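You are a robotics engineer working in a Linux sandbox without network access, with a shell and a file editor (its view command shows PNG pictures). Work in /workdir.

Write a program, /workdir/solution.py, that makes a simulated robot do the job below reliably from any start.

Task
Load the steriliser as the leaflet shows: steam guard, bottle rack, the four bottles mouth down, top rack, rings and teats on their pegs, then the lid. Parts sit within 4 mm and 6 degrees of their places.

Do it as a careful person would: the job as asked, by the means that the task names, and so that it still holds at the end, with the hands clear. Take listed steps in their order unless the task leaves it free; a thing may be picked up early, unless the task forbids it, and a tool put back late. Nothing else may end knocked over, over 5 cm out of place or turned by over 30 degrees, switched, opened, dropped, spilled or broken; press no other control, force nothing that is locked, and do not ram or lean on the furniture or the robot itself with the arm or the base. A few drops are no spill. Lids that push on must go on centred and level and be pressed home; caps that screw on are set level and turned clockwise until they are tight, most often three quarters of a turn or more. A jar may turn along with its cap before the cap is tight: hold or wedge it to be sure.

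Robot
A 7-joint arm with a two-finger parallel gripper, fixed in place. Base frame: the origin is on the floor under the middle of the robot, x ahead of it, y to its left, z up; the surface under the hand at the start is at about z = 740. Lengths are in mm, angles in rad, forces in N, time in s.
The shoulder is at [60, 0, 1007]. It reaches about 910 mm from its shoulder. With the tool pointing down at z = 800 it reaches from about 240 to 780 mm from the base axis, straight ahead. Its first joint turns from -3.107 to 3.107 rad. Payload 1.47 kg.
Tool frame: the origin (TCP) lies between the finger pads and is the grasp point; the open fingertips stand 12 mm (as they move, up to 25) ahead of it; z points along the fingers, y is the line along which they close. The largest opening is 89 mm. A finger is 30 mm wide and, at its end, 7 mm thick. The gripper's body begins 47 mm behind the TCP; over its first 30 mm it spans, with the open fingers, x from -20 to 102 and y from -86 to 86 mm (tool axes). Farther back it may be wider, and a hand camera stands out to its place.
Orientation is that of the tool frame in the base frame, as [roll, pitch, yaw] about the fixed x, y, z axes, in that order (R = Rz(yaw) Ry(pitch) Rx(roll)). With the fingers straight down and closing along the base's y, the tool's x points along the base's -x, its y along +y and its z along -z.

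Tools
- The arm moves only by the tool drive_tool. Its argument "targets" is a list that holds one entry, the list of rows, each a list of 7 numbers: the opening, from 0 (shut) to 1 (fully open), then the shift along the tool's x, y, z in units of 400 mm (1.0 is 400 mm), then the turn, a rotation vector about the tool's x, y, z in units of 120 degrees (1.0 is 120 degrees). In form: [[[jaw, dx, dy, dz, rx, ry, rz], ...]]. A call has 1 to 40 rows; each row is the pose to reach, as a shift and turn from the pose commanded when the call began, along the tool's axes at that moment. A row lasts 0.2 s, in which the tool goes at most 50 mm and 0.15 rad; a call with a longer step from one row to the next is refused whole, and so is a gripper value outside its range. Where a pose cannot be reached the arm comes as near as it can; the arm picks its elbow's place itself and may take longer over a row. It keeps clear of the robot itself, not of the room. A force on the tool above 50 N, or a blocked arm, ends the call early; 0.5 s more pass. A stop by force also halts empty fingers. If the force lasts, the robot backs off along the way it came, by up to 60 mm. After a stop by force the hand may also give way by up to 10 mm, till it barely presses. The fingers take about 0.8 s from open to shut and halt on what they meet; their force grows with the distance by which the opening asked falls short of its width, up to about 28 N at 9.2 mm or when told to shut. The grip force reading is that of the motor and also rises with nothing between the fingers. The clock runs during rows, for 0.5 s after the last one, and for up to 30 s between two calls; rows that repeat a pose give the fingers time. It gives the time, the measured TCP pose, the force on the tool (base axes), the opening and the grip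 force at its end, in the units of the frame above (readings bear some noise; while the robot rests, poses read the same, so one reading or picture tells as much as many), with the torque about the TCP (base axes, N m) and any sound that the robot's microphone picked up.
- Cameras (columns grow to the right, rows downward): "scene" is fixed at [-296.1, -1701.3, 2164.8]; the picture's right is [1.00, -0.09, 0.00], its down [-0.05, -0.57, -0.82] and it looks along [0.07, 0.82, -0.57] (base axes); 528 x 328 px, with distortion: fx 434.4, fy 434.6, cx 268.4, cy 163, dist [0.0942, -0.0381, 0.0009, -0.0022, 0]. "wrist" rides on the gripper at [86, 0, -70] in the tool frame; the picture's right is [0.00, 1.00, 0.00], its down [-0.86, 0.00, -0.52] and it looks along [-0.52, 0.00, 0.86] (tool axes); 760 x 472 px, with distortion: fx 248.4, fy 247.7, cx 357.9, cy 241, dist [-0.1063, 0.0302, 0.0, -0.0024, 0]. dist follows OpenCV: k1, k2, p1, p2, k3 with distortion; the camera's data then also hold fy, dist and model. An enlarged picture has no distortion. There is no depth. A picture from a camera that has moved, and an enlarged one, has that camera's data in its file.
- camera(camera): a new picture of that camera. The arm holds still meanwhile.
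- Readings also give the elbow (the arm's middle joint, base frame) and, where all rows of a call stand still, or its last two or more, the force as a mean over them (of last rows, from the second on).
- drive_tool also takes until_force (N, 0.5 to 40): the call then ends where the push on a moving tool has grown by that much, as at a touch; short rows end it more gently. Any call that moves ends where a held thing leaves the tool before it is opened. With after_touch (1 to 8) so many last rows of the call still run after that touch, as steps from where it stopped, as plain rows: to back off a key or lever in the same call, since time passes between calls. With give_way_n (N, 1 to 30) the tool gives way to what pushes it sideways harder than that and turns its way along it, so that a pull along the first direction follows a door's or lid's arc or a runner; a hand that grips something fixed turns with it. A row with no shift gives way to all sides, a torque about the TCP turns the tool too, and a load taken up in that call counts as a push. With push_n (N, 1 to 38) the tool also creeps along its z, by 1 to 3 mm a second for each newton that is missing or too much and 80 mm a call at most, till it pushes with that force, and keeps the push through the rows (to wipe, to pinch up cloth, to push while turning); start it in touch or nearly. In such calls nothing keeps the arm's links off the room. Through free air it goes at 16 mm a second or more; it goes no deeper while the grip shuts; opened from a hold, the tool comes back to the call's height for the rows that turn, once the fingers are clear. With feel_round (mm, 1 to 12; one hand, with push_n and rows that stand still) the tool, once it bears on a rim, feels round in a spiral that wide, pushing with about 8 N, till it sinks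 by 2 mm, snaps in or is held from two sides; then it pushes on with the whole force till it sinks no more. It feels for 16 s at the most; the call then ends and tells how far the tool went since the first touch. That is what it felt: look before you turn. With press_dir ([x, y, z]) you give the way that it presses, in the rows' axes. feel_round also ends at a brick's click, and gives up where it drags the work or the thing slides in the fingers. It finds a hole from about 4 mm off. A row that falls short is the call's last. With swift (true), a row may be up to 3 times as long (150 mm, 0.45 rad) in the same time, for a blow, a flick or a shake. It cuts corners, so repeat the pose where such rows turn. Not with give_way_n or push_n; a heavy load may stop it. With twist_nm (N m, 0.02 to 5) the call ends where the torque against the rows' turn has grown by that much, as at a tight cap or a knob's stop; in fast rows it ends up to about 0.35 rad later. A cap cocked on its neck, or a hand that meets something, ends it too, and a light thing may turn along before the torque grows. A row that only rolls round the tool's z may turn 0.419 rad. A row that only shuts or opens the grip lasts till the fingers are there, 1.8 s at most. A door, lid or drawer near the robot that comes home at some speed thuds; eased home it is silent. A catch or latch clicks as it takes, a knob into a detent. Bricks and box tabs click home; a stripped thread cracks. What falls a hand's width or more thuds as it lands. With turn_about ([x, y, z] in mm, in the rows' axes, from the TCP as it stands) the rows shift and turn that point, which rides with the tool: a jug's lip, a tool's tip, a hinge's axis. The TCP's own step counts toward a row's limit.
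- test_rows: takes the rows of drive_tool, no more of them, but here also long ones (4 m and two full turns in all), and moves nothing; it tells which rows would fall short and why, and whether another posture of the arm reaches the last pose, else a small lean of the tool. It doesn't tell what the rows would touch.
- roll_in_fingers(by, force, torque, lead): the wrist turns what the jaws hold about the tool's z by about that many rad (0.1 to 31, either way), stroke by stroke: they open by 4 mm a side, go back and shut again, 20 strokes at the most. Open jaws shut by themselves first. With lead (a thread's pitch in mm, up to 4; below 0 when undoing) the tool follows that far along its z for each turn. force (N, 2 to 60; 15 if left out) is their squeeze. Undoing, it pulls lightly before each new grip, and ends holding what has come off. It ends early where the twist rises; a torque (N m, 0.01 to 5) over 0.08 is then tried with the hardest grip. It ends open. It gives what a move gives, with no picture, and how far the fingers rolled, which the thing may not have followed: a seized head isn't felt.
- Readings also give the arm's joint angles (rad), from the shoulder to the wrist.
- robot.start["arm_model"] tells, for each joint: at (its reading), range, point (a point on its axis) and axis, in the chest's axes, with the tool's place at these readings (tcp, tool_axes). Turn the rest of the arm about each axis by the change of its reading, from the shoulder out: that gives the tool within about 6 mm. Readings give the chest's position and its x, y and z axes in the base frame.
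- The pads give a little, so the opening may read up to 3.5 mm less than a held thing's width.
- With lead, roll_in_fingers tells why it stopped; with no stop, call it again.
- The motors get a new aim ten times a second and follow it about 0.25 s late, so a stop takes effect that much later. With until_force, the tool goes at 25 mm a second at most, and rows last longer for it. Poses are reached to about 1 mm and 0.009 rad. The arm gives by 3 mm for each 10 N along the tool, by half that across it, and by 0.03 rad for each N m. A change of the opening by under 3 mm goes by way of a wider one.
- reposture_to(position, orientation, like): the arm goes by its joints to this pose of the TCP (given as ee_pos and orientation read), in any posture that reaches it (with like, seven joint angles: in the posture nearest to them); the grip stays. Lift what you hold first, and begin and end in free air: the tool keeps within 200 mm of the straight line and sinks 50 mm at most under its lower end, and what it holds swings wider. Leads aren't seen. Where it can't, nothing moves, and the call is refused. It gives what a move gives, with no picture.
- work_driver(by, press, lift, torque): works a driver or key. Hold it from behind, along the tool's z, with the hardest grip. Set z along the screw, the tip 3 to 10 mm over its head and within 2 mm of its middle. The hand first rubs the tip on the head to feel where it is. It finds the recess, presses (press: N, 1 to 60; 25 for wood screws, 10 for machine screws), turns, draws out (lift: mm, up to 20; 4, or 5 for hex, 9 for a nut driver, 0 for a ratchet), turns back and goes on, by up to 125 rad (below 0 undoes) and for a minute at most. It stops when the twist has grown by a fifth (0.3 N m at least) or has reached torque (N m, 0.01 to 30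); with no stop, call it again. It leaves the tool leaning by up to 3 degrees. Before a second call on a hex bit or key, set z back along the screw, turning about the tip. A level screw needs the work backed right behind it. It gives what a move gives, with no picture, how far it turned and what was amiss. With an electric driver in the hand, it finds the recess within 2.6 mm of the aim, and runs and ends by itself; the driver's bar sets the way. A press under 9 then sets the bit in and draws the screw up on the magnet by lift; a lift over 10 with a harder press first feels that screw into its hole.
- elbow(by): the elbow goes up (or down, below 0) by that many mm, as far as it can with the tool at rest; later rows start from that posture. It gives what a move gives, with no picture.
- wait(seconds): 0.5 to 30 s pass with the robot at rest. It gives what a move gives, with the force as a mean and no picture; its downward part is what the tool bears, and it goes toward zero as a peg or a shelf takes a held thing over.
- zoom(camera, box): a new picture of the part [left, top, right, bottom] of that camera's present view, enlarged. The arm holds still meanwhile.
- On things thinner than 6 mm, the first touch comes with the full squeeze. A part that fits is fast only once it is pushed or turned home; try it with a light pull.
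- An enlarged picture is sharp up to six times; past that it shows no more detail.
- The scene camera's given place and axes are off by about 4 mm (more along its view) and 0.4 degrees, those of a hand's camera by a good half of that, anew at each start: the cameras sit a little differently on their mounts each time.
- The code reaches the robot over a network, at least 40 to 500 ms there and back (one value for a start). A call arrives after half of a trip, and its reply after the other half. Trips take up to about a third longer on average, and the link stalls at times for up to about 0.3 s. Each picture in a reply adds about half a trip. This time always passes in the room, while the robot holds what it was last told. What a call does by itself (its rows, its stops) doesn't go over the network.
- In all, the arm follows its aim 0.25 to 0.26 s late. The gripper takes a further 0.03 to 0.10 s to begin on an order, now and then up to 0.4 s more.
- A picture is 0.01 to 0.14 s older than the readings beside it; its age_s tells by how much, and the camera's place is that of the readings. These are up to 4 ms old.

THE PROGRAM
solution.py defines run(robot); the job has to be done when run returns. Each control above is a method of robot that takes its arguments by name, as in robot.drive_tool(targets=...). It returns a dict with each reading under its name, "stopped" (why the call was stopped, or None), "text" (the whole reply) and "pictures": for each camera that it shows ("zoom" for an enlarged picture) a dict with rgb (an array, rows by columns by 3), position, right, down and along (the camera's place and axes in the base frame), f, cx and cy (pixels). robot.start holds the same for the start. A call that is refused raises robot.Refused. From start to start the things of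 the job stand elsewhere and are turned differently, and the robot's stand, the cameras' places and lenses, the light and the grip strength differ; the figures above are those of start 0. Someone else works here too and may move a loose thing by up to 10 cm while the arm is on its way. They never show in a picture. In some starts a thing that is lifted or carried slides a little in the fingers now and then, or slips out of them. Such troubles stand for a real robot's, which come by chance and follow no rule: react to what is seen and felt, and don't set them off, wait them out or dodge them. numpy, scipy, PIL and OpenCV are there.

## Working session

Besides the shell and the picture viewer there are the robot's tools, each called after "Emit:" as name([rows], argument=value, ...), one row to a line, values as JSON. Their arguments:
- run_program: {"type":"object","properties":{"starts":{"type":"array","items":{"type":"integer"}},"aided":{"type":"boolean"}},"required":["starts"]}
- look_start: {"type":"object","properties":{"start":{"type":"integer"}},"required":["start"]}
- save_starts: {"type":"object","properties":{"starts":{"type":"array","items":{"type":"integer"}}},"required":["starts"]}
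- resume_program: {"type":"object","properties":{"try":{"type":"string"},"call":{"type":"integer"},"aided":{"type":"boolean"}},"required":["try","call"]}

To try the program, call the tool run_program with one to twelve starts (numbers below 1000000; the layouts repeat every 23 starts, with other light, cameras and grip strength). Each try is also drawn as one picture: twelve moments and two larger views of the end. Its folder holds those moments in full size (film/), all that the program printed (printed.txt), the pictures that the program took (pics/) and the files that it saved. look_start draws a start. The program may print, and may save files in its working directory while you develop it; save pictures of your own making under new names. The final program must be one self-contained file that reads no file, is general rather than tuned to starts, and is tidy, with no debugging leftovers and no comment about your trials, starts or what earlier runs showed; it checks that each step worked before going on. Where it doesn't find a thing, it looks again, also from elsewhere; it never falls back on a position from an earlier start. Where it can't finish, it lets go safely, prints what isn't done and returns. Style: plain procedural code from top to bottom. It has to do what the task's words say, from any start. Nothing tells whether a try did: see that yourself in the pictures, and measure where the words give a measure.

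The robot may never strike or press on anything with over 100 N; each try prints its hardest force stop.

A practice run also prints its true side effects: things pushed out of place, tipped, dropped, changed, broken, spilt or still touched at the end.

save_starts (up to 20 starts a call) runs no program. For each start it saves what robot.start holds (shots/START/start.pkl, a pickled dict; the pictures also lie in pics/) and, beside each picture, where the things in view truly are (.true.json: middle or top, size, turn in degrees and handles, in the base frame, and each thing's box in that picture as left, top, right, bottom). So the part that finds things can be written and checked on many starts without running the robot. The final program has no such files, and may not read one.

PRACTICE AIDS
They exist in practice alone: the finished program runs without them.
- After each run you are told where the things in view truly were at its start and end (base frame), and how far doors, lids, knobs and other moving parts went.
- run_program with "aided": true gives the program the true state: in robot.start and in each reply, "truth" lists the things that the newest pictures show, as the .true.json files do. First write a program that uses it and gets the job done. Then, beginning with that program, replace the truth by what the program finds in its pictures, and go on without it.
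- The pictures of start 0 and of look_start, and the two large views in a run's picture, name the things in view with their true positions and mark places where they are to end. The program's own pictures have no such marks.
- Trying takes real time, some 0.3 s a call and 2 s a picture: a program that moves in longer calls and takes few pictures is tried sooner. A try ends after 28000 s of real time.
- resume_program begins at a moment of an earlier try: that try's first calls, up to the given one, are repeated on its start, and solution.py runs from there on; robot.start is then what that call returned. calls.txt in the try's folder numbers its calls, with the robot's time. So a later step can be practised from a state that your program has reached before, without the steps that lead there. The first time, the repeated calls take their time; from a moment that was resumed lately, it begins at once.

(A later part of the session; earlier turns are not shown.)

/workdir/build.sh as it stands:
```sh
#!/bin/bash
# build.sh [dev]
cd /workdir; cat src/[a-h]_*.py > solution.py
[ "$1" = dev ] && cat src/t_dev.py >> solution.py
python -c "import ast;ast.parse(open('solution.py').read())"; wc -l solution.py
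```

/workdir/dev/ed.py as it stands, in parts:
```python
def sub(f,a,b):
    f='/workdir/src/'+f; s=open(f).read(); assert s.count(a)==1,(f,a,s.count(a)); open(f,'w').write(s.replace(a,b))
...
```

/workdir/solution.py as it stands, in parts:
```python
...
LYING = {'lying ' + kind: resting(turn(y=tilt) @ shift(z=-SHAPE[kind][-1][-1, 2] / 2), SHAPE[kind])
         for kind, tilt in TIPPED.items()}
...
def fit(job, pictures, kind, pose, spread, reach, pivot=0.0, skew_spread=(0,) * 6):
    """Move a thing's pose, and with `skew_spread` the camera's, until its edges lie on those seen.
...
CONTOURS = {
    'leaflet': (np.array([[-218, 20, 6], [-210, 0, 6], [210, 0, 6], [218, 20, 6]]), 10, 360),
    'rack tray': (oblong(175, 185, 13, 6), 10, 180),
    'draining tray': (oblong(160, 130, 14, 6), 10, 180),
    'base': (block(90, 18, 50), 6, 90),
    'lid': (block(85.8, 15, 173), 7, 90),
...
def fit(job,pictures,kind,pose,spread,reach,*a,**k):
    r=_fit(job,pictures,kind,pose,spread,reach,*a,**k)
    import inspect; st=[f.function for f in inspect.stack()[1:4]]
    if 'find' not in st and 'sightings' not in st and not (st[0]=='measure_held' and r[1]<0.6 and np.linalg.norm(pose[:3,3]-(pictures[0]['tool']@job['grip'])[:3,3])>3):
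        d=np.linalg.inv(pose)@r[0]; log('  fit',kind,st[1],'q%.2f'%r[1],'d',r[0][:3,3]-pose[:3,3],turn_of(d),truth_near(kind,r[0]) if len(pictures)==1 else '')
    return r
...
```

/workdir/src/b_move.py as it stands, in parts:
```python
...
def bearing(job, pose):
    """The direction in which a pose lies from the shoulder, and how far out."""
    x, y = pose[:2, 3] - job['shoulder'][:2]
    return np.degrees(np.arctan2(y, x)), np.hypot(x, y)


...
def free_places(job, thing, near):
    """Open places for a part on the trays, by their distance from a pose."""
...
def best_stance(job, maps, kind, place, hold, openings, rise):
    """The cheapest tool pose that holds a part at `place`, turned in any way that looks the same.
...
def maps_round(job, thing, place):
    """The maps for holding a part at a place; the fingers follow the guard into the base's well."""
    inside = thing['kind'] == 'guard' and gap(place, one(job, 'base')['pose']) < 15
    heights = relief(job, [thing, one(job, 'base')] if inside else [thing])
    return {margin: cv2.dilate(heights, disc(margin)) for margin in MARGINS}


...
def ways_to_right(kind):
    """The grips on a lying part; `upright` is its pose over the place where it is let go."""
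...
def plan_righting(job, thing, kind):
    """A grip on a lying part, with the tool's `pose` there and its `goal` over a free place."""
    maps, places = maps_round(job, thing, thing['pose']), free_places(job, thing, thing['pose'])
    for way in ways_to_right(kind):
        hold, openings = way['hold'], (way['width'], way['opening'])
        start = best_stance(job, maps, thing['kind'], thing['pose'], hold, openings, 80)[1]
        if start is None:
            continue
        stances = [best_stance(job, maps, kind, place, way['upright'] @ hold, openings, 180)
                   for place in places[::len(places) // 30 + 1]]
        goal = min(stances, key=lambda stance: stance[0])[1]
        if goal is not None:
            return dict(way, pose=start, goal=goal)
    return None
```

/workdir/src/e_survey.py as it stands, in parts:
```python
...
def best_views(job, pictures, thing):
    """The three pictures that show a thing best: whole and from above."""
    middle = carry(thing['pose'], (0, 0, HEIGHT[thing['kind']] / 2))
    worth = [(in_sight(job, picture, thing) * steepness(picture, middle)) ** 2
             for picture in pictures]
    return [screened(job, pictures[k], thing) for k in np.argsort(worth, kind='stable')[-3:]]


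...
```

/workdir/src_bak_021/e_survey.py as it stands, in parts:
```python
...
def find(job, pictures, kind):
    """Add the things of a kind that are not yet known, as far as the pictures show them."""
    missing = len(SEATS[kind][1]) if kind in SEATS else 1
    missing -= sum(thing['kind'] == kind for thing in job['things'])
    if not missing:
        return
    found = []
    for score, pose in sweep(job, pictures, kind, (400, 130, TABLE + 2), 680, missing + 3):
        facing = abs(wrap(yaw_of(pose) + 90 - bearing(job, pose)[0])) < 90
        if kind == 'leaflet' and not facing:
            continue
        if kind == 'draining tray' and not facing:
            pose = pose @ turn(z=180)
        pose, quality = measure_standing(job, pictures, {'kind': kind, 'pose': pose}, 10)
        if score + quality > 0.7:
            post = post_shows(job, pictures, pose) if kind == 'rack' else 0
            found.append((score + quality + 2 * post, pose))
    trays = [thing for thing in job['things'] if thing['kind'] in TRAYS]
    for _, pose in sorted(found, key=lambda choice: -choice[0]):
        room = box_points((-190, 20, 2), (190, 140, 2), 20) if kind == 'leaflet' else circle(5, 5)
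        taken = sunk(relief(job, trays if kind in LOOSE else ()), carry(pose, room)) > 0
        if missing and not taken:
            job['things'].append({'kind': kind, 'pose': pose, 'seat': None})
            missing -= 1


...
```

```bash
cd /workdir; cat src/c_see.py src/d_find.py
```

```text
# ---------------------------------------------------------------- pictures

# Rims inside a thing's outline: +1 where the inside looks more like the thing, -1 where less,
# 0 where it may be either.
RIMS = {
    'base': [(circle(31.45, 50.5), 0)],
    'bottle': [(circle(23.8, 111), 1), (circle(17.8, 5), -1)],
    'ring': [(circle(12.8, 21), 0)],
    'top rack': [(block(6.55, 0.1, 34.2), 0)],
    'lid': [(block(83.1, 12.5, 0), -1), (SHAPE['lid'][2], 0)],
    'draining tray': [(peg, 0) for peg in SHAPE['draining tray'][1:]],
}


def view_of(shot):
    """The pose of the camera that took a shot."""
    view = shift(*shot['position'])
    axes = np.column_stack([shot['right'], shot['down'], shot['along']])
    view[:3, :3] = Rotation.from_matrix(axes).as_matrix()
    return view


def zoom_box(job, points):
    """The part of the hand camera's plain picture that holds these points."""
    lens = job['robot'].start['pictures']['wrist']
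    size = np.array(lens['rgb'].shape[1::-1], float)
    if points is None:
        return [0, 0, int(size[0]), int(size[1])]
    local = carry(inv(tool_pose(job) @ job['mount']), points)
    rays = np.clip(local[:, :2] / np.maximum(local[:, 2:], 20), -1.6, 1.6)
    spread = (rays ** 2).sum(1, keepdims=True)
    bend = 1 + lens['dist'][0] * spread + lens['dist'][1] * spread ** 2
    pixels = np.clip(rays * bend * lens['f'] + [lens['cx'], lens['cy']], 0, size)
    half = size / 2 * np.clip(((np.ptp(pixels, axis=0) * 1.15 + 40) / size).max(), 1 / 6, 1)
    middle = np.clip((pixels.min(0) + pixels.max(0)) / 2, half, size - half)
    return [int(edge) for edge in np.r_[middle - half, middle + half]]


def make_picture(job, shot, tool, opening):
    """A shot with its place and a mask of what the hand leaves clear."""
    job['mounts'].append(inv(tool) @ view_of(shot))
    job['mount'] = np.mean(job['mounts'], axis=0)
    picture = {'rgb': cv2.GaussianBlur(shot['rgb'].astype(np.float32), (0, 0), 0.7),
               'view': blend(view_of(shot), tool @ job['mount'], 0.5),
               'f': shot['f'], 'centre': (shot['cx'], shot['cy'])}
    picture['tool'] = picture['view'] @ inv(job['mount'])
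    picture['clear'] = np.zeros(shot['rgb'].shape[:2], np.uint8)
    picture['clear'][3:-3, 3:-3] = 1
    for piece in hand_pieces(opening):
        cover(job, picture, picture['clear'], carry(picture['tool'], piece))
    return picture


def take_picture(job, points=None):
    """An undistorted picture from the hand at rest, enlarged round these points."""
    rest(job)
    shot = job['robot'].zoom(camera='wrist', box=zoom_box(job, points))['pictures']['zoom']
    return make_picture(job, shot, tool_pose(job), job['reading']['opening'])


def project(job, picture, points, skew=None):
    """The pixels of points; `skew` is how the camera truly sits against its given place."""
    view = picture['view'] @ (job['skew'] if skew is None else skew)
    local = (np.asarray(points) - view[:3, 3]) @ view[:3, :3]
    return local[..., :2] / np.maximum(local[..., 2:], 5) * picture['f'] + picture['centre']


def cover(job, picture, mask, points):
    """Clear the part of a mask that a convex piece covers."""
    pixels = np.clip(project(job, picture, points), -20000, 20000).astype(np.int32)
    cv2.fillConvexPoly(mask, cv2.convexHull(pixels), 0)


def read(image, pixels):
    pixels = np.clip(pixels, -9, 30000).astype(np.float32)
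    return cv2.remap(image, pixels[..., 0], pixels[..., 1], cv2.INTER_LINEAR)


def hand_pieces(opening):
    """Convex pieces that hold all of the hand that its camera sees."""
    inner, tip, pieces = opening / 2, lead(opening), []
    for low, high in (((-16, inner - 1, tip - 40), (16, inner + 8.5, tip + 1.5)),
                      ((-16, inner, tip - 50), (16, inner + 15, tip - 9)),
                      ((-19, inner - 2, -60), (19, inner + 24, tip - 32)),
                      ((-19, 8, -75), (19, inner + 45, tip - 52))):
        pieces += [corners(low, high), corners(low, high) * [1, -1, 1]]
    return pieces + [corners((-38, -70, -75), (38, 70, -50))]


def likeness(kind, rgb):
    """How much each colour is like that of this kind; pale things go by their darkest channel."""
    kind, logs = kind.split()[-1], 100 * np.log(np.maximum(rgb, 0) + 2)
    red, blue = logs[..., 0] - logs[..., 1], logs[..., 2] - logs[..., 1]
    teal = np.interp(-red, (0, 25, 65), (0, 0.2, 1))
    if kind == 'rack':
        return teal
    if kind == 'guard':
        return np.interp(red - np.maximum(blue, -1.4 * red) / 2, (0, 40, 100), (0, 0.35, 1))
    if kind == 'ring':
        return np.interp(blue + 1.3 * red, (10, 70), (0, 1))
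    if kind == 'teat':
        amber = np.exp(-((red - 5) / 12) ** 2 - (np.maximum(abs(blue + 24) - 4, 0) / 10) ** 2)
        return amber - teal / 2
    if kind == 'tray':
        return np.clip((blue - red + 20) / 30, 0, 1)
    return logs.min(-1) / (60 if kind in ('base', 'leaflet') else 25)


# ---------------------------------------------------------------- measuring by edges


def outline(job, picture, kind, pose):
    """Points of a thing that lie on its edges in this picture, with outward normals and signs."""
    pieces, clear = [(piece, 1) for piece in SHAPE[kind]], picture['clear']
    hulls, found = [], []
    for piece, sign in pieces + RIMS.get(kind, []):
        pixels = project(job, picture, carry(pose, piece)).astype(np.float32)
        order = cv2.convexHull(pixels, returnPoints=False).ravel()
        order = np.r_[order, order[0]]
        hulls.append(pixels[order])
        marks = np.r_[0, np.cumsum(norm(np.diff(pixels[order], axis=0), axis=1) + 1e-6)]
        along = np.arange(0.5, marks[-1], max(3.0, marks[-1] / 240))
        side = np.searchsorted(marks, along) - 1
        share = ((along - marks[side]) / np.diff(marks)[side])[:, None]
        first, second = order[side], order[side + 1]
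        normals = (pixels[second] - pixels[first])[:, ::-1] * [1, -1] / np.diff(marks)[side, None]
        found.append(np.c_[piece[first] * (1 - share) + piece[second] * share, normals,
                           np.full(len(side), sign), np.full(len(side), len(found) < len(pieces))])
    found = np.vstack(found)
    if len(found) == 0:
        return found[:, :3], found[:, 3:5], found[:, 5]
    pixels, bare = project(job, picture, carry(pose, found[:, :3])), np.ones_like(clear)
    for hull in hulls[:len(pieces)]:
        cv2.fillConvexPoly(bare, np.clip(hull * 8, -1e6, 1e6).astype(np.int32), 0, shift=3)
    keep = (read(bare, (pixels + 2 * found[:, 3:5])[None])[0] > 0) | (found[:, 6] == 0)
    keep &= read(clear, pixels[None] + np.array([-3, 0, 3])[:, None, None] * found[:, 3:5]).all(0)
    return found[keep, :3], found[keep, 3:5], found[keep, 5]


def find_edges(job, picture, kind, pose, reach):
    """For each visible point of the outline, the best edge within `reach` pixels across it."""
    points, normals, signs = outline(job, picture, kind, pose)
    if len(points) == 0:
        return points, normals, normals, np.zeros(0, bool)
    pixels = project(job, picture, carry(pose, points))
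    steps = np.arange(-2 * int(reach + 4), 2 * int(reach + 4) + 1) / 2
    lines = pixels[:, None] + steps[:, None] * normals[:, None]
    beside = (normals[:, ::-1] * [1, -1])[:, None]
    colours = np.mean([read(picture['rgb'], lines + step * beside) for step in (-1.5, 0, 1.5)], 0)
    like = likeness(kind, colours / job['cast'])
    brightness = colours.mean((1, 2))[:, None] + 20
    jump = norm(colours[:, 8:-4] - colours[:, 4:-8], axis=2) / brightness
    before, at, after = jump[:, :-2], jump[:, 1:-1], jump[:, 2:]
    fall = (like[:, 1:-13] - like[:, 13:-1]) * signs[:, None]
    fall[signs == 0] = 1
    steps, clear = steps[7:-7], read(picture['clear'], lines)[:, 7:-7]
    score = np.sqrt(at) * np.clip(fall, 0, 0.6) * (1 - 0.4 * (steps / (reach + 2)) ** 2)
    score *= clear * (at >= before) * (at > after) * (at > 0.035) * (fall > 0.12)
    best = np.arange(len(points)), score.argmax(1)
    between = (after - before)[best] / (4 * (2 * at - before - after)[best] + 1e-9)
    offset = steps[best[1]] + np.clip(between, -0.25, 0.25)
    return points, normals, pixels + offset[:, None] * normals, score.max(1) > 0


def nudge(values):
    return shift(*values[:3]) @ turn(*values[3:])


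def nudged(job, pose, pivot, values):
    """A thing's pose and the camera's skew, each changed by six of the values."""
    moved = pose @ shift(z=pivot) @ nudge(values[:6]) @ shift(z=-pivot)
    return moved, job['skew'] @ nudge(values[6:])


def misses(job, pictures, edges, pose, skew):
    """How many pixels each point of the outline lies off the edge that was found for it."""
    return np.concatenate([
        ((project(job, picture, carry(pose, points), skew) - seen) * normals).sum(1)
        for picture, (points, normals, seen, _) in zip(pictures, edges)])


def fit(job, pictures, kind, pose, spread, reach, pivot=0.0, skew_spread=(0,) * 6):
    """Move a thing's pose, and with `skew_spread` the camera's, until its edges lie on those seen.

    `spread` tells how far each may go along and about its own axes, turning at height `pivot`;
    `reach` is how far off the edges may be at first. Gives the pose, the share of the visible
    outline that agrees with it, and the camera's skew.
    """
    spread = np.r_[spread, skew_spread].astype(float)
    free, values = np.flatnonzero(spread), np.zeros(12)
    middle = carry(pose, (0, 0, HEIGHT[kind] / 2))
    scales = np.array([shot['f'] / norm(shot['view'][:3, 3] - middle) for shot in pictures])
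    for stage in reach * np.array([1, 0.6, 0.35, 0.2, 0.1, 0, 0]):
        moved, skew = nudged(job, pose, pivot, values)
        reaches = np.clip(stage * scales, 2.5, 60)
        edges = [find_edges(dict(job, skew=skew), picture, kind, moved, pixels)
                 for picture, pixels in zip(pictures, reaches)]
        good, counts = np.concatenate([edge[3] for edge in edges]), [len(edge[3]) for edge in edges]
        if good.sum() < 12:
            return pose, 0.0, job['skew']
        widths = np.repeat(reaches, counts)
        for narrowing in (1.5, 3, 4):
            miss, *beside = (misses(job, pictures, edges, *nudged(job, pose, pivot, values + step))
                             for step in (0, *0.01 * np.eye(12)[free]))
            slope = (beside - miss) / 0.01
            weighted = slope * good / (1 + (miss * narrowing / widths) ** 2) ** 2 / widths ** 2
            values[free] -= np.linalg.solve(weighted @ slope.T + np.diag(spread[free] ** -2.0),
                                            weighted @ miss + values[free] / spread[free] ** 2)
    moved, skew = nudged(job, pose, pivot, values)
    near = np.repeat(np.maximum(1.5, 0.7 * scales), counts)
    return moved, np.mean(good & (abs(misses(job, pictures, edges, moved, skew)) < near)), skew


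# ---------------------------------------------------------------- finding things


def shadow(kind):
    """The outline of a kind as seen from straight above, at half its height."""
    hull = cv2.convexHull(np.vstack(SHAPE[kind])[:, :2].astype(np.float32))[:, 0]
    return np.c_[hull, np.full(len(hull), HEIGHT[kind] / 2)]


# The plainest level outline of each kind, how far to either side of it the colours are compared,
# and the turn after which it looks the same.
CONTOURS = {
    'leaflet': (np.array([[-218, 20, 6], [-210, 0, 6], [210, 0, 6], [218, 20, 6]]), 10, 360),
    'rack tray': (oblong(175, 185, 13, 6), 10, 180),
    'draining tray': (oblong(160, 130, 14, 6), 10, 180),
    'base': (block(90, 18, 50), 6, 90),
    'lid': (block(85.8, 15, 173), 7, 90),
    'rack': (block(75, 16, 6), 6, 90),
    'top rack': (block(75, 16, 6), 6, 90),
    'bottle': (circle(24.5, 112), 5, 0),
    'guard': (circle(30, 6), 6, 0),
    'ring': (circle(23, 14), 6, 0),
    'teat': (circle(13, 10), 6, 0),
    **{kind: (shadow(kind), 6, 360) for kind in LYING},
}


def steepness(picture, points):
    """How steeply a picture looks down on points: 1 from straight above."""
    rays = picture['view'][:3, 3] - points
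    return rays[..., 2] / norm(rays, axis=-1)


def likeness_map(job, pictures, kind, plane):
    """How much each point of a level grid looks like this kind; NaN where no picture shows it."""
    total, views = 0.0, 0.0
    for picture in pictures:
        pixels = project(job, picture, plane)
        weight = read(picture['clear'], pixels) * steepness(picture, plane) ** 6
        total = total + weight * likeness(kind, read(picture['rgb'], pixels) / job['cast'])
        views = views + weight
    return np.where(views > 0, total / (views + 1e-9), np.nan).astype(np.float32)


def probes(kind):
    """Level points just inside a kind's contour, and their partners just outside it."""
    contour, band, _ = CONTOURS[kind]
    loop = contour[:, :2] if kind == 'leaflet' else np.vstack([contour, contour[:1]])[:, :2]
    marks = np.r_[0, np.cumsum(norm(np.diff(loop, axis=0), axis=1))]
    along = np.linspace(0.015, 0.985, 24) * marks[-1]
    points, ahead = (np.column_stack([np.interp(along + step, marks, loop[:, k]) for k in (0, 1)])
                     for step in (0, 1))
    normals = (ahead - points)[:, ::-1] * [1, -1]
    return np.array([points - band * normals, points + band * normals])


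def sweep(job, pictures, kind, middle, half, count):
    """The `count` upright poses within `half` of `middle` at which a kind's contour shows best."""
    contour, band, period = CONTOURS[kind]
    cell = band / 2
    rim = int((np.hypot(contour[:, 0], contour[:, 1]).max() + band) / cell) + 1
    span = cell * np.arange(-int(half / cell) - rim, int(half / cell) + rim + 1)
    plane = np.dstack([*np.meshgrid(middle[0] + span, middle[1] + span),
                       np.full((len(span),) * 2, middle[2] + contour[0, 2])])
    like, pairs = likeness_map(job, pictures, kind, plane), probes(kind)
    size, yaws, scores = len(span) - 2 * rim, np.arange(0, period + 1e-3, 4.5), []
    for yaw in yaws:
        sides = rim + np.round(pairs @ turn(z=yaw)[:2, :2].T / cell).astype(int)
        inner, outer = (np.array([like[j:j + size, i:i + size] for i, j in side]) for side in sides)
        falls = np.clip(inner - outer, -0.3, 0.6)
        falls[np.isnan(falls)] = 0
        scores.append(falls.mean(0) - 0.4 * falls.std(0))
    best = cv2.GaussianBlur(np.max(scores, 0), (0, 0), 0.7)
    rows, columns = np.nonzero((best == cv2.dilate(best, np.ones((13, 13)))) & (best > 0.02))
    return [(best[j, i], shift(*plane[j + rim, i + rim, :2], middle[2])
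             @ turn(z=yaws[np.argmax([score[j, i] for score in scores])]))
            for _, j, i in sorted(zip(-best[rows, columns], rows, columns))[:count]]
```

```bash
cd /workdir; cat src/e_survey.py
```

```text
# ---------------------------------------------------------------- taking stock

FURNITURE = ('rack tray', 'draining tray', 'base', 'leaflet')
LOOSE = ('lid', 'rack', 'top rack', 'bottle', 'guard', 'ring', 'teat')


def skin(thing):
    return carry(thing['pose'], np.vstack(SHAPE[thing['kind']]))


def in_front(picture, points, pose, foot):
    """Whether these points of something at `pose` may hide what stands at `foot`."""
    way = (points.mean(0) - foot)[:2]
    if points[:, 2].max() <= foot[2] + 3:
        return False
    return way @ (picture['view'][:2, 3] - foot[:2]) > 0 if norm(way) > 15 else pose[2, 3] > foot[2]


def screened(job, picture, thing):
    """The picture with whatever stands in front of a thing masked out."""
    clear = picture['clear'].copy()
    for other in job['things']:
        held = other is job['held']
        if other is thing or other['kind'] == 'leaflet' or held and other['kind'] == 'lid':
            continue
        pose = picture['tool'] @ job['grip'] if held else other['pose']
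        for piece in SHAPE[other['kind']][other['kind'] in TRAYS:]:
            if held or in_front(picture, carry(pose, piece), pose, thing['pose'][:3, 3]):
                cover(job, picture, clear, carry(pose, piece))
    return dict(picture, clear=clear)


def in_sight(job, picture, thing):
    """The share of a thing that the picture shows."""
    return read(picture['clear'], project(job, picture, skin(thing))[None]).mean()


def best_views(job, pictures, thing):
    """The three pictures that show a thing best: whole and from above."""
    middle = carry(thing['pose'], (0, 0, HEIGHT[thing['kind']] / 2))
    worth = [(in_sight(job, picture, thing) * steepness(picture, middle)) ** 2
             for picture in pictures]
    return [screened(job, pictures[k], thing) for k in np.argsort(worth, kind='stable')[-3:]]


def floor_under(job, pose):
    """The height of the counter or tray under a pose."""
    for thing in job['things']:
        if thing['kind'] in TRAYS:
            if all(abs((inv(thing['pose']) @ pose)[:2, 3]) < SHAPE[thing['kind']][0].max(0)[:2]):
                return TRAY_FLOOR
    return TABLE


def measure_standing(job, pictures, thing, reach):
    """The pose of a thing that stands on the counter or a tray, and how well it shows there."""
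    kind, pose = thing['kind'], thing['pose'].copy()
    if pose[2, 3] < TABLE + 15:
        pose[2, 3] = TABLE if kind in FURNITURE else floor_under(job, pose)
    spread = (reach, reach, 0, 0, 0, reach / 2 if CONTOURS[kind][2] else 0)
    return fit(job, best_views(job, pictures, thing), kind, pose, spread, reach)[:2]


def post_shows(job, pictures, pose):
    """How plainly the tall post that tells the bottle rack from the top rack stands at a pose."""
    points = carry(pose, [(0, 0, z) for z in range(90, 140, 5)])
    pixels = [project(job, picture, points)[None] for picture in pictures]
    colours = np.vstack([read(picture['rgb'], spots)[read(picture['clear'], spots) > 0]
                         for picture, spots in zip(pictures, pixels)])
    return likeness('rack', colours / job['cast']).sum() / max(len(colours), 1)


def sightings(job, pictures, kind, count):
    """Things of a kind that the pictures may show, each with how sure that is."""
    found = []
    for score, pose in sweep(job, pictures, kind, (400, 130, TABLE + 2), 680, count):
        facing = abs(wrap(yaw_of(pose) + 90 - bearing(job, pose)[0])) < 90
        if kind == 'leaflet' and not facing:
            continue
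        if kind == 'draining tray' and not facing:
            pose = pose @ turn(z=180)
        pose, quality = measure_standing(job, pictures, {'kind': kind, 'pose': pose}, 10)
        if score + quality > (1 if kind in LYING else 0.7):
            post = post_shows(job, pictures, pose) if kind == 'rack' else 0
            found.append((score + quality + 2 * post, {'kind': kind, 'pose': pose, 'seat': None}))
    return found


def find(job, pictures, kind):
    """Add the things of a kind that are not yet known; False if the pictures do not show them."""
    missing = len(SEATS[kind][1]) if kind in SEATS else 1
    missing -= sum(thing['kind'] in postures(kind) for thing in job['things'])
    if not missing:
        return True
    found = sightings(job, pictures, kind, missing + 3)
    if kind in TIPPED and job['rounds'] > 1:
        found += sightings(job, pictures, 'lying ' + kind, missing + 5)
    trays = [thing for thing in job['things'] if thing['kind'] in TRAYS]
    room = box_points((-190, 20, 2), (190, 140, 2), 20) if kind == 'leaflet' else circle(5, 5)
    for _, thing in sorted(found, key=lambda choice: -choice[0]):
        taken = sunk(relief(job, trays if kind in LOOSE else ()), carry(thing['pose'], room)) > 0
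        if missing and not taken:
            job['things'].append(thing)
            missing -= 1
    return not missing


def look_from(job, direction, out, z, lean):
    """A wide picture from high up, with the hand this far out in this direction."""
    keep_posture(job)
    travel(job, station(job, direction, out, z, lean))
    return take_picture(job)


def balance_white(job, pictures):
    """Take the colour cast from the base's white top."""
    spots = carry(one(job, 'base')['pose'], circle(55, 50.5))
    colours = np.vstack([read(picture['rgb'] * picture['clear'][..., None],
                              project(job, picture, spots)[None])[0] for picture in pictures])
    colours = colours[(colours.min(1) > 40) & (colours.max(1) < 245)]
    if len(colours):
        job['cast'] = np.median(colours / colours[:, 1:2], axis=0)


def move_thing(job, thing, pose):
    """Note where a thing is. One look counts only in part against the base's calibrated place."""
    if thing['kind'] == 'base':
        if job['calibrated'] and gap(pose, thing['pose']) < 3:
            pose = blend(thing['pose'], pose, 0.25)
        for other in job['things']:
            if other['seat'] is not None:
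                other['pose'] = pose @ inv(thing['pose']) @ other['pose']
    thing['pose'] = pose


def forget(job, thing):
    job['things'] = [other for other in job['things'] if other is not thing]


def loose(job, *kinds):
    return [thing for thing in job['things'] if thing['kind'] in kinds and thing['seat'] is None]


def restore(job, thing):
    """Take a piece of furniture back on the list, at its new place if it was found elsewhere."""
    found = one(job, thing['kind'])
    job['things'].append(thing)
    if found:
        forget(job, found)
        turned = wrap(yaw_of(found['pose']) - yaw_of(thing['pose']))
        quarters = wrap(turned, 90) - turned if thing['kind'] == 'base' else 0
        move_thing(job, thing, found['pose'] @ turn(z=quarters))


def review(job, pictures, kinds):
    """Keep the things of these kinds that still show where they were, and find the others."""
    for kind in kinds:
        gone = []
        for thing in loose(job, *postures(kind)):
            pose, quality = measure_standing(job, pictures, thing, 8)
            if quality > 0.5:
                move_thing(job, thing, pose)
            else:
                gone.append(thing)
                forget(job, thing)
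        find(job, pictures, kind)
        if gone and kind in FURNITURE:
            restore(job, gone[0])


def take_stock(job):
    """Look over the whole counter, from other places each time, and note where everything is."""
    job['rounds'] += 1
    swing = wrap(13 * (job['rounds'] - 1), 32)
    pictures = [look_from(job, direction + swing, 330, 1150, 33)
                for direction in (-45, -10, 25, 60, 90)]
    review(job, pictures, FURNITURE[:3])
    if not one(job, 'base'):
        return
    if job['rounds'] == 1:
        balance_white(job, pictures)
    directions = [bearing(job, thing['pose'])[0] for thing in job['things']
                  if thing['kind'] in FURNITURE[:3]]
    for direction in sorted([*directions, min(directions) - 18], reverse=True):
        pictures.append(look_from(job, direction - abs(swing) / 2, 620, 1130, 30))
    if not job['calibrated']:
        review(job, pictures, ('leaflet', *LOOSE[:4]))
        job['calibrated'] = calibrate(job)
    review(job, pictures, (*TRAYS, 'leaflet', *LOOSE))


def calibrate(job):
    """Find how the camera truly sits on the hand by looking at the base from several sides."""
    base, pictures = one(job, 'base'), []
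    top, direction = carry(base['pose'], (0, 0, 50)), bearing(job, base['pose'])[0]
    heights, hand = cv2.dilate(relief(job), disc(25)), hand_points(WIDEST)
    sides = (0, 31, 380), (75, 20, 270), (-75, 20, 270), (0, 0, 250), (0, 45, 280)
    for swing, lean, nearest in sides:
        for back in range(nearest, 420, 30):
            pose = aimed(top, direction + swing, lean, back)
            if sunk(heights, carry(pose, hand)) < -10 and arm_is_free(job, heights, pose):
                keep_posture(job)
                travel(job, pose)
                pictures.append(screened(job, take_picture(job, skin(base)), base))
                break
    if len(pictures) < 2:
        return False
    pose, quality, skew = fit(job, pictures, 'base', base['pose'], (5, 5, 1, 0, 0, 3), 10,
                              skew_spread=(4, 4, 5, 0.5, 0.5, 0.5))
    if quality > 0.6:
        base['pose'], job['skew'] = pose, skew
    return quality > 0.6
```

```bash
cd /workdir; cat src/f_work.py
```

```text
# ---------------------------------------------------------------- handling the parts


def look_at(job, thing, spread, reach):
    """Measure a thing in an enlarged picture; gives its pose and how well it shows there."""
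    picture = screened(job, take_picture(job, skin(thing)), thing)
    return fit(job, [picture], thing['kind'], thing['pose'], spread, reach)[:2]


def still_there(job, thing, reach):
    """Look at a standing thing again and note exactly where it is; False if it is gone."""
    spin = reach / 2 if thing['kind'] in SQUARE else 0
    freedom = (2, 0, 4, reach) if thing['kind'] in LYING else (1, 0, 0, spin)
    pose, quality = look_at(job, thing, (reach, reach, *freedom), reach)
    if quality > 0.45:
        move_thing(job, thing, pose)
    return quality > 0.45


def holding(job):
    """Whether something keeps the shut fingers apart."""
    return job['reading']['opening'] > 3


def measure_held(job):
    """See how the part sits in the fingers, where it may have slid; False if it is not there."""
    thing, kind = job['held'], job['held']['kind']
    thing['pose'] = tool_pose(job) @ job['grip']
    picture, best = take_picture(job, skin(thing)), 0.4
    spread = (4, 4, 4, 5, 5, 3) if kind in SQUARE else (4, 1, 4, 1, 6, 0)
    expected = picture['tool'] @ job['grip']
    for slide in (0, 5, 10, 15):
        pose, quality, _ = fit(job, [picture], kind, shift(z=-slide) @ expected, spread, 6,
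                               pivot=job['way']['lowest'] + 8)
        if quality > best:
            job['grip'], best = inv(picture['tool']) @ pose, quality + 0.04
        if best > 0.95:
            break
    return holding(job)


def let_go(job):
    """Open the fingers a little and draw them up clear of the part."""
    thing, way = job['held'], job['way']
    thing['pose'], job['held'] = tool_pose(job) @ job['grip'], None
    set_jaw(job, max(way['width'], job['reading']['opening']) + 9)
    withdraw(job, HEIGHT[thing['kind']] - way['lowest'] + 15)


def reach_round(job, thing, way):
    """Bring the open fingers down round a standing part, looking at it again at each stage."""
    hold = inv(thing['pose']) @ way['pose']
    over = shift(z=HEIGHT[thing['kind']] - way['lowest'] + 8)
    hover = shift(z=40) @ over @ way['pose']
    job['jaw'] = way['opening'] if rise_to_open(job, hover) else WIDEST
    if travel(job, hover) or not still_there(job, thing, 10):
        return False
    job['jaw'] = way['opening']
    if follow(job, [over @ thing['pose'] @ hold], 20) or not still_there(job, thing, 6):
        return False
    settle(job, over @ thing['pose'] @ hold)
    if follow(job, [thing['pose'] @ hold], 4, until_force=4) or not still_there(job, thing, 4):
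        return False
    settle(job, thing['pose'] @ hold)
    return True


def take(job, thing, way):
    """Grip a standing part in this way and lift it; False if that fails."""
    if not reach_round(job, thing, way):
        withdraw(job, HEIGHT[thing['kind']] - way['lowest'] + 15)
        return False
    set_jaw(job, 0)
    rest(job)
    job.update(held=thing, way=way, origin=thing['pose'],
               grip=inv(tool_pose(job)) @ thing['pose'])
    job['grip'][1, 3] = 0
    if abs(job['reading']['opening'] - way['width']) > 4:
        let_go(job)
        return False
    depth = sunk(relief(job), carry(thing['pose'], load_points(thing['kind'])))
    lifted = shift(z=max(25, depth + 12)) @ tool_pose(job)
    if not follow(job, [lifted], 10) and measure_held(job):
        return True
    stand_at(job, job['origin'])
    return False


def stance_at(job, place):
    """The best tool pose that sets the held part at a place, or None."""
    kind, maps = job['held']['kind'], maps_round(job, job['held'], place)
    return seat_stance(job, maps, kind, place, inv(job['grip']), job['way']['width'])[1]


def height_over(job, place):
    """How far the held part is above a place."""
    return (tool_pose(job) @ job['grip'])[2, 3] - place[2, 3]


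def lower(job, place, beyond=3.0):
    """Let the held part down by feel until it bears, to `beyond` under this place at most."""
    goal = place @ inv(job['grip'])
    touch = height_over(job, place) > 16 and follow(job, [shift(z=8) @ goal], 4, until_force=4)
    if not touch:
        follow(job, [shift(z=-beyond) @ goal], 1.5, until_force=4)
    return height_over(job, place)


def feel_in(job):
    """Let the held part feel its way off a rim and down."""
    down = -tool_pose(job)[2, :3]
    job['reading'] = job['robot'].drive_tool(targets=[[[0.0] * 7] * 2], push_n=8, feel_round=3,
                                             press_dir=down.tolist())
    rest(job)


def find_stack(job, kind):
    """Look at the part of the steriliser that guides this kind; False if it is not in its place."""
    base = one(job, 'base')
    guide = one(job, 'top rack') if SEATS[kind][0] == 'top rack' else base
    pose, quality = look_at(job, guide, (8, 8, 0.3, 0, 0, 4), 8)
    if quality < 0.4:
        return False
    if guide is not base and gap(pose, guide['pose']) > 4:
        move_thing(job, base, pose @ inv(guide['pose']) @ base['pose'])
    move_thing(job, guide, pose)
    return True


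def lookout(job, kind, goal):
    """A pose near a seat from which the camera sees past the held part to the steriliser."""
    above, heading = shift(z=SEATS[kind][2] + 30) @ goal, turn(z=yaw_of(goal))
    asides = []
    if kind in SQUARE:
        asides = carry(heading, [(-40, 170, 0), (-40, -170, 0), (-110, 0, 0)])
    if SEATS[kind][0] == 'top rack':
        inward = (one(job, 'top rack')['pose'] - goal @ job['grip'])[:3, 3] * [1, 1, 0]
        asides = [inward + carry(heading, (-65, 0, 0))]
    views = [raised(job, shift(*aside) @ above) for aside in asides]
    return min((view for view in views if arm_is_free(job, relief(job), view)),
               key=lambda view: gap(view, tool_pose(job)), default=above)


def put(job, thing, seat):
    """Carry the held part to its seat and set it in; False if it does not get there."""
    kind = thing['kind']
    bearer, entry = one(job, SEATS[kind][0]), SEATS[kind][2]
    for _ in range(3):
        place = bearer['pose'] @ seat
        goal = stance_at(job, place)
        if goal is None:
            return False
        place = inv(bearer['pose']) @ goal @ job['grip']
        if kind != 'lid' and (travel(job, lookout(job, kind, goal)) or not find_stack(job, kind)):
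            return False
        place = bearer['pose'] @ place
        if travel(job, shift(z=entry + 12) @ place @ inv(job['grip'])) or not measure_held(job):
            return False
        goal = shift(z=entry + 4) @ place @ inv(job['grip'])
        follow(job, [goal], 10)
        settle(job, goal, job['grip'][:3, 3], 0.4)
        height = lower(job, place, 0 if bearer['kind'] == 'top rack' else 3)
        if 2 < height < 26 and holding(job) and kind in ('guard', *SQUARE):
            feel_in(job)
        if not holding(job):
            return False
        if height_over(job, place) < 2:
            return True
        follow(job, [shift(z=entry + 12 - height_over(job, place)) @ tool_pose(job)], 10)
        if not measure_held(job):
            return False
    return False


def set_down(job, place):
    """Carry the held part to a place and lower it; False if it does not come to stand there."""
    goal = stance_at(job, place)
    goal = place @ inv(job['grip']) if goal is None else goal
    return not travel(job, raised(job, goal)) and lower(job, goal @ job['grip']) < 15


def stand_at(job, place):
    """Stand the part at a place, else at a free one, else on what lies below it, and let go."""
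    done = not holding(job) or set_down(job, place)
    done = done or not holding(job) or set_down(job, free_places(job, job['held'], place)[0])
    if not done and holding(job):
        part = tool_pose(job) @ job['grip']
        lower(job, shift(z=TABLE - part[2, 3]) @ part)
    let_go(job)


def view_over(job, thing, lean, back):
    """A pose in reach from which the camera looks at a thing's top; else the present pose."""
    top, present = carry(thing['pose'], (0, 0, HEIGHT[thing['kind']])), tool_pose(job)
    headings = [yaw_of(present), *(bearing(job, thing['pose'])[0] + np.array([0, 45, -45]))]
    views = (raised(job, aimed(top, heading, lean, back)) for heading in headings)
    return next((view for view in views if arm_is_free(job, relief(job), view)), present)


def check_seat(job, thing, seat):
    """Whether a part that was let go sits in its seat; None if it does not show near there."""
    kind, place = thing['kind'], one(job, SEATS[thing['kind']][0])['pose'] @ seat
    middle, spin = (0, 0, HEIGHT[kind] / 2), 2 if kind in SQUARE else 0
    level = shift(*thing['pose'][:2, 3], place[2, 3]) @ turn(z=yaw_of(thing['pose']))
    thing['pose'], verdict = level, None
    for lean, back in ((31, 200), (31, 160)) if kind == 'guard' else ((10, 200), (31, 240)):
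        travel(job, view_over(job, thing, lean, back))
        picture = screened(job, take_picture(job, skin(thing)), thing)
        upright, quality, _ = fit(job, [picture], kind, level, (4, 4, 0, 0, 0, spin), 6)
        tilted, better, _ = fit(job, [picture], kind, level, (4, 4, 4, 4, 4, spin), 8)
        if max(quality, better) > 0.35:
            thing['pose'] = tilted if better > quality + 0.3 else upright
            miss = inv(place) @ thing['pose']
            askew = max(tilt_of(miss), abs(wrap(yaw_of(miss), 90)) if spin else 0)
            verdict = norm(carry(miss, middle) - middle) < 3.5 and askew < 4
        if verdict:
            break
    return verdict


def choose_pick(job, things, place):
    """One of these parts and the way to take it to a place, a sure grip first; else two Nones."""
    choice = None, None
    for thing in things:
        way = plan_pick(job, thing, place)
        if way and way['cost'] < LAST_RESORT:
            return thing, way
        if way:
            choice = thing, way
    return choice


def load(job, kind, seat):
    """Bring one part of a kind to this seat; False if the counter needs another look."""
    things = loose(job, kind)
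    for _ in range(3):
        place = one(job, SEATS[kind][0])['pose'] @ seat
        thing, way = choose_pick(job, things, place)
        keep_posture(job)
        if thing is None or not take(job, thing, way):
            return False
        things = [thing]
        if way['cost'] >= LAST_RESORT:
            stand_at(job, free_places(job, thing, job['origin'])[0])
            continue
        if put(job, thing, seat):
            let_go(job)
        else:
            stand_at(job, job['origin'])
        seated = check_seat(job, thing, seat) if gap(thing['pose'], place) < 20 else None
        if seated:
            thing['seat'] = seat
        if seated is not False:
            return bool(seated)
    return False


def look_closely(job, thing, kind):
    """See from close by whether a part stands or lies, and note it anew."""
    travel(job, view_over(job, thing, 31, 200 + HEIGHT[kind] / 2))
    picture = take_picture(job, carry(thing['pose'], circle(HEIGHT[kind] + 20, 0)))
    count = len(job['things'])
    forget(job, thing)
    find(job, [picture], kind)
    if len(job['things']) < count:
        job['things'].append(thing)


def set_upright(job, thing, kind):
    """Take a part that lies on its side, turn the hand in the air, and stand it at a free place."""
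    way = plan_righting(job, thing, kind)
    keep_posture(job)
    if way and take(job, thing, way):
        travel(job, shift(z=180) @ way['goal'])
        measure_held(job)
        thing['kind'], job['grip'] = kind, job['grip'] @ inv(way['upright'])
        stand_at(job, way['goal'] @ inv(way['upright'] @ way['hold']))
        withdraw(job, 100)


def recover(job, kind):
    """Find out anew where everything is, and stand up a part of this kind that has tipped over."""
    take_stock(job)
    if kind in TIPPED:
        for thing in loose(job, *postures(kind)):
            look_closely(job, thing, kind)
        if loose(job, 'lying ' + kind):
            set_upright(job, loose(job, 'lying ' + kind)[0], kind)
            take_stock(job)


def all_known(job):
    return len(job['things']) == len(FURNITURE) + sum(len(seats) for _, seats, _ in SEATS.values())


def load_all(job):
    """Find everything and load it in order, as far as that goes."""
    straighten_arm(job)
    for _ in range(3):
        take_stock(job)
        if all_known(job) and job['calibrated']:
            break
    if not job['calibrated']:
        return
    for kind, (_, seats, _) in SEATS.items():
        for seat in seats:
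            for _ in range(5):
                if load(job, kind, seat):
                    break
                recover(job, kind)
            else:
                return


def run(robot):
    start = robot.start
    chest = shift(*start['chest position'])
    chest[:3, :3] = np.array(start['chest axes']).T
    job = {'robot': robot, 'reading': start, 'arm': start['arm_model'], 'chest': chest,
           'shoulder': carry(chest, start['arm_model']['point'][0]), 'jaw': WIDEST,
           'held': None, 'way': None, 'grip': None, 'origin': None, 'things': [], 'rounds': 0,
           'skew': np.eye(4), 'cast': np.ones(3), 'calibrated': False}
    job['mount'] = inv(tool_pose(job)) @ view_of(start['pictures']['wrist'])
    job['mounts'] = [job['mount']]
    try:
        load_all(job)
    except robot.Refused as refusal:
        print('The robot refused a move:', refusal)
        if job['held']:
            stand_at(job, job['origin'])
        withdraw(job)
    travel(job, station(job, bearing(job, tool_pose(job))[0], 380, 1150, 20))
    for kind, (_, seats, _) in SEATS.items():
        loaded = sum(thing['kind'] == kind and thing['seat'] is not None for thing in job['things'])
        if loaded < len(seats):
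            print(f'Not done: {kind} ({loaded} of {len(seats)} loaded)')
```

```bash
cd /workdir; cat src/t_dev.py src/t_tip.py; cat dev/ed.py; cat dev/ly2.py; cat dev/acc.py
```

```text
# ================================================================ dev logging (not in the final file)
import pickle, time, traceback
np.set_printoptions(precision=1, suppress=True, linewidth=200)
NAMES={'steriliser base':'base','steam guard':'guard','bottle rack':'rack','top rack':'top rack','steriliser lid':'lid','washed bottle':'bottle','washed ring':'ring','washed teat':'teat'}
LOG=[]; META=[]; DEV={}; TRUTH=[]
def log(*a):
    j=DEV.get('job'); LOG.append('%4.0f #%-3d p%-3d '%(j['reading']['time_s'] if j else 0,DEV.get('n',0),len(META)-1)+' '.join(str(x) for x in a))
class Spy:
    def __init__(s,robot): s.r=robot; s.start=robot.start; s.Refused=robot.Refused
    def __getattr__(s,name):
        def call(**k):
            r=getattr(s.r,name)(**k); DEV['n']=DEV.get('n',0)+1; DEV['truth']=r.get('truth')
            if r.get('stopped') and 'as much as was asked' not in r['stopped']: log('STOP',name,r['stopped'][:230])
            t=r.get('text','')
            if name=='drive_tool': DEV['last']=t
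            for w in ('thud','click','crack','heard','sound','short','left the'):
                if w in t and name!='zoom': log('TEXT',name,t[max(0,t.find(w)-100):t.find(w)+100].replace('\n',' ')); break
            return r
        return call
_make_picture=make_picture
def make_picture(job,shot,tool,opening):
    DEV['job']=job; pic=dict(shot); pic.pop('rgb')
    import inspect; tag=inspect.stack()[2].function
    META.append(dict(tag=tag,pic=pic,tool=tool,opening=opening,truth=DEV.get('truth'),grip=job['grip'] if job['held'] else None,held=job['held']['kind'] if job['held'] else None,n=DEV.get('n'),
                     things=[dict(t) for t in job['things']],skew=job['skew'],cast=job['cast'],mount=job['mount'],joints=job['reading'].get('joint angles')))
    p=_make_picture(job,shot,tool,opening); p['i']=len(META)-1; return p
def truth_near(kind,pose):
    if kind in LYING: pose=pose@LYING[kind]; kind=kind[6:]
    c=carry(pose,(0,0,HEIGHT[kind]/2)); T=[t for t in DEV.get('truth') or [] if NAMES.get(t['name'])==kind]
    if not T: return ''
    t=min(T,key=lambda t:np.linalg.norm(t['centre']-c)); return 'true%s tilt %s'%(np.array(t['centre'])-c,t['tilt'])
_fit=fit
def fit(job,pictures,kind,pose,spread,reach,*a,**k):
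    r=_fit(job,pictures,kind,pose,spread,reach,*a,**k)
    import inspect; st=[f.function for f in inspect.stack()[1:4]]
    if 'find' not in st and 'sightings' not in st and not (st[0]=='measure_held' and r[1]<0.6 and np.linalg.norm(pose[:3,3]-(pictures[0]['tool']@job['grip'])[:3,3])>3):
        d=np.linalg.inv(pose)@r[0]; log('  fit',kind,st[1],'q%.2f'%r[1],'d',r[0][:3,3]-pose[:3,3],turn_of(d),truth_near(kind,r[0]) if len(pictures)==1 else '')
    return r
def traced(name):
    f=globals().get(name)
    if f is None: return
    def g(job,*a,**k):
        th=[x for x in a if isinstance(x,dict) and 'kind' in x]; d=(th[0]['kind']+str(th[0]['pose'][:3,3])) if th else ''
        log('>',name,d); r=f(job,*a,**k); log('<',name,r if not isinstance(r,np.ndarray) else r[:3,3],'F',job['reading'].get('wrist_force'),'op',job['reading'].get('opening')); return r
    globals()[name]=g
for _n in ('take_stock','calibrate','take','put','lower','let_go','stand_at','check_seat','set_upright','look_closely','feel_in','straighten_arm'): traced(_n)
_follow=follow
def follow(job,poses,*a,**k):
    r=_follow(job,poses,*a,**k)
    if r=='fell short': log('SHORT',poses[-1][:3,3],job['reading']['text'].replace('\n',' | ')[:420],'PREV',DEV.get('last','').replace('\n',' | '))
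    return r
_run=run
def run(robot):
    try: _run(Spy(robot))
    except Exception: log(traceback.format_exc()); print(traceback.format_exc()[-600:])
    finally:
        open('log.txt','w').write('\n'.join(LOG)+'\n'); pickle.dump(META,open('meta.pkl','wb')); pickle.dump({k:v for k,v in robot.start.items()},open('start.pkl','wb'))


# ================================================================ dev: tip parts on purpose, then recover
import random
_load=load; TODO={'bottle':1,'ring':1,'teat':1}
def tip(job,kind,rnd):
    for th in rnd.sample(loose(job,kind),len(loose(job,kind))):
        width,lowest,opening,_,_=GRIPS[kind][0]; maps=maps_round(job,th,th['pose'])
        hold=shift(z=lowest+6.5*0.866)@attitude(0,60)@shift(8,0,-lead(width))
        start=best_stance(job,maps,kind,th['pose'],hold,(width,opening),120)[1]
        if start is None or abs(wrap(yaw_of(start)-bearing(job,start)[0]))>70: continue
        places=free_places(job,th,th['pose']); L=LYING['lying '+kind]
        for _ in range(200):
            spot=th['pose'] if rnd.random()<0.5 else rnd.choice(places); a=rnd.uniform(0,360)
            G=shift(*spot[:3,3])@turn(z=a)@resting(turn(y=90),SHAPE[kind])@hold
            G=shift(z=max(0,sunk(maps[6],carry(G,np.vstack([hand_points(width),hand_points(width+20)])))+1))@G
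            pts=carry(G@inv(hold),np.vstack(SHAPE[kind]))
            if pts[:,2].min()-spot[2,3]<8 and sunk(maps[6],pts)<1 and abs(wrap(yaw_of(G)-bearing(job,G)[0]))<165 and arm_is_free(job,maps[13],G) and in_reach(job,shift(z=180)@G) and bearing(job,G)[1]>340: break
        else: continue
        keep_posture(job); travel(job,shift(z=150)@start)
        if take(job,th,dict(hold=hold,width=width,lowest=lowest,opening=opening,pose=start)):
            follow(job,[shift(z=120)@tool_pose(job)]); travel(job,shift(z=180)@G); follow(job,[shift(z=8)@G],20); follow(job,[G],2); set_jaw(job,width+20); rest(job); job['held']=None; follow(job,[shift(z=150)@G],15); job['jaw']=WIDEST
            log('TIP',kind,G[:3,3],'twist',wrap(yaw_of(G)-bearing(job,G)[0])); th['pose']=shift(z=100)@th['pose']; return True
        return False
def load(job,kind,seat):
    rnd=DEV.setdefault('rnd',random.Random(int(job['reading']['time_s']*10)))
    if TODO.get(kind) and (rnd.random()<0.4 or len(loose(job,kind))<=2):
        if tip(job,kind,rnd): TODO[kind]-=1; return False
        log('NO TIP',kind)
    return _load(job,kind,seat)
def sub(f,a,b):
    f='/workdir/src/'+f; s=open(f).read(); assert s.count(a)==1,(f,a,s.count(a)); open(f,'w').write(s.replace(a,b))
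def cut(f,a,b,new):
    f='/workdir/src/'+f; s=open(f).read(); i=s.index(a); j=s.index(b,i) if b else len(s); open(f,'w').write(s[:i]+new+s[j:])
from rv import *
import time
for a in sys.argv[1:]:
    d,i=a.split(':'); M=loadrun(d); job=jobat(M,int(i)); job['jaw']=WIDEST
    for thing in loose(job,*LYING):
        kind=thing['kind'][6:]; print(d,thing['kind'],thing['pose'][:3,3].round(),'yaw %.0f'%yaw_of(thing['pose']),'bearing %.0f out %.0f'%bearing(job,thing['pose']))
        maps, places = maps_round(job, thing, thing['pose']), free_places(job, thing, thing['pose']); print(len(places))
        for way in ways_to_right(kind):
            hold, openings = way['hold'], (way['width'], way['opening']); T=thing['pose']@hold; t0=time.time()
            pts=np.vstack([hand_points(o) for o in openings]); sk=carry(T,pts); c=cells_of(sk); dep=maps[2][c[:,1],c[:,0]]-sk[:,2]
            s=best_stance(job, maps, thing['kind'], thing['pose'], hold, openings, 80)
            st=[best_stance(job, maps, kind, place, way['upright'] @ hold, openings, 180)[0] for place in places[::len(places) // 30 + 1]] if way['opening']-way['width']>20 else [0]
            print('  W %.0f op %.0f twist %.0f'%(np.degrees(np.arcsin(T[2,0])),way['opening'],wrap(yaw_of(T)-bearing(job,T)[0])),'sunk %.1f at'%dep.max(),pts[dep.argmax()].round(),'free',arm_is_free(job,maps[13],T),'pick %.1f'%s[0],'goal %.1f n %d'%(min(st),np.isfinite(st).sum()),'%.0fs'%(time.time()-t0))
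from rv import *
def acc(d):
    M=loadrun(d); base=one(dict(things=M[-1]['things']),'base')['pose']; P={}
    tb=[t for m in M for t in m['truth'] or [] if t['name']=='steriliser base'][-1]
    b0=[one(m,'base')['pose'] for m in M if one(m,'base')][12]; B=shift(*tb['centre'][:2],740)@turn(z=tb['yaw']+np.clip(wrap(yaw_of(b0)-tb['yaw'],90),-.5,.5)); Bi=np.linalg.inv(B)
    for m in M:
        for t in m['truth'] or []:
            k=NAMES.get(t['name'])
            if k in SEATS and k!=m['held']:
                c=carry(Bi,t['centre']); seats=[carry(s,(0,0,0))[:2] for s in SEATS[k][1]]
                j=int(np.argmin([np.linalg.norm(c[:2]-s) for s in seats])); e=c[:2]-seats[j]
                if np.linalg.norm(e)<12: P[k,j]=(np.linalg.norm(e),e,wrap(t['yaw']-yaw_of(B),90),t['tilt'])
    s=d
    for k in SEATS:
        s+=' |'+k[:3]+' '+' '.join('%.1f'%P[k,j][0]+('/%.0f°'%P[k,j][2] if k in SQUARE else '')+('t%d'%P[k,j][3] if P[k,j][3] else '') for j in range(4) if (k,j) in P)
    return s
for d in sys.argv[1:]: print(acc(d))
```

```bash
cd /workdir/dev; python - <<'EOF'
from ed import *
sub('e_survey.py',"""    spread = (reach, reach, 0, 0, 0, reach / 2 if CONTOURS[kind][2] else 0)
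    return fit(job, best_views(job, pictures, thing), kind, pose, spread, reach)[:2]
""","""    spin = 3 * reach if kind in LYING else reach / 2 if CONTOURS[kind][2] else 0
    views = best_views(job, pictures, thing)
    return fit(job, views, kind, pose, (reach, reach, 0, 0, 0, spin), reach)[:2]
""")
sub('e_survey.py','''    """Add the things of a kind that are not yet known; False if the pictures do not show them."""''','''    """Add the things of a kind that are not yet known, as far as the pictures show them."""''')
sub('e_survey.py',"""    if not missing:
        return True
    found = sightings""","""    if not missing:
        return
    found = sightings""")
sub('e_survey.py',"""            missing -= 1
    return not missing
""","""            missing -= 1
""")
sub('b_move.py',"""    maps, places = maps_round(job, thing, thing['pose']), free_places(job, thing, thing['pose'])
    for way in ways_to_right(kind):""","""    maps, places = maps_round(job, thing, thing['pose']), free_places(job, thing, thing['pose'])
    places = places[::len(places) // 30 + 1]
    cramped = [max(0, 580 - bearing(job, place)[1]) / 20 for place in places]
    for way in ways_to_right(kind):""")
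sub('b_move.py',"""        stances = [best_stance(job, maps, kind, place, way['upright'] @ hold, openings, 180)
                   for place in places[::len(places) // 30 + 1]]
        goal = min(stances, key=lambda stance: stance[0])[1]
""","""        costs, goals = zip(*(best_stance(job, maps, kind, place, way['upright'] @ hold, openings,
                                         180) for place in places))
        goal = goals[np.argmin(np.add(costs, cramped))]
""")
EOF
cd ..; awk 'length>100' src/[a-f]_*.py; sed -i "s/TODO={'bottle':1,'ring':1,'teat':1}/TODO={'bottle':1,'ring':0,'teat':1}/" src/t_tip.py; ./build.sh dev; cat src/t_tip.py >> solution.py; ls runs | tail -12; cat dev/ly3.py
```

```text
1487 solution.py
026_start129
026_start131
027_start26
027_start46
027_start47
027_start48
028_start46
028_start47
029_start26
029_start46
029_start47
029_start48
from rv import *
ims=[]
for a in sys.argv[1:]:
    d,kind,ii=a.split(':'); M=loadrun(d)
    for i in map(int,ii.split(',')):
        job=jobat(M,i); pic=picat(job,M,i); job['things']=[t for t in job['things'] if t['kind'] not in postures(kind) or t['seat'] is not None]
        for post in postures(kind):
            out=[]
            for score,pose in sweep(job,[pic],post,(400,130,TABLE+2),680,4):
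                p,q=measure_standing(job,[pic],{'kind':post,'pose':pose},10); out.append((score+q,'%.2f+%.2f %s %.0f'%(score,q,p[:2,3].round(),yaw_of(p)),p))
            print(d,i,post,' | '.join(o[1] for o in out)); ims.append(label(draw(job,pic,post,max(out,key=lambda o:o[0])[2],gain=1.3),i))
sheet(ims,min(3,len(ims)),600)
```

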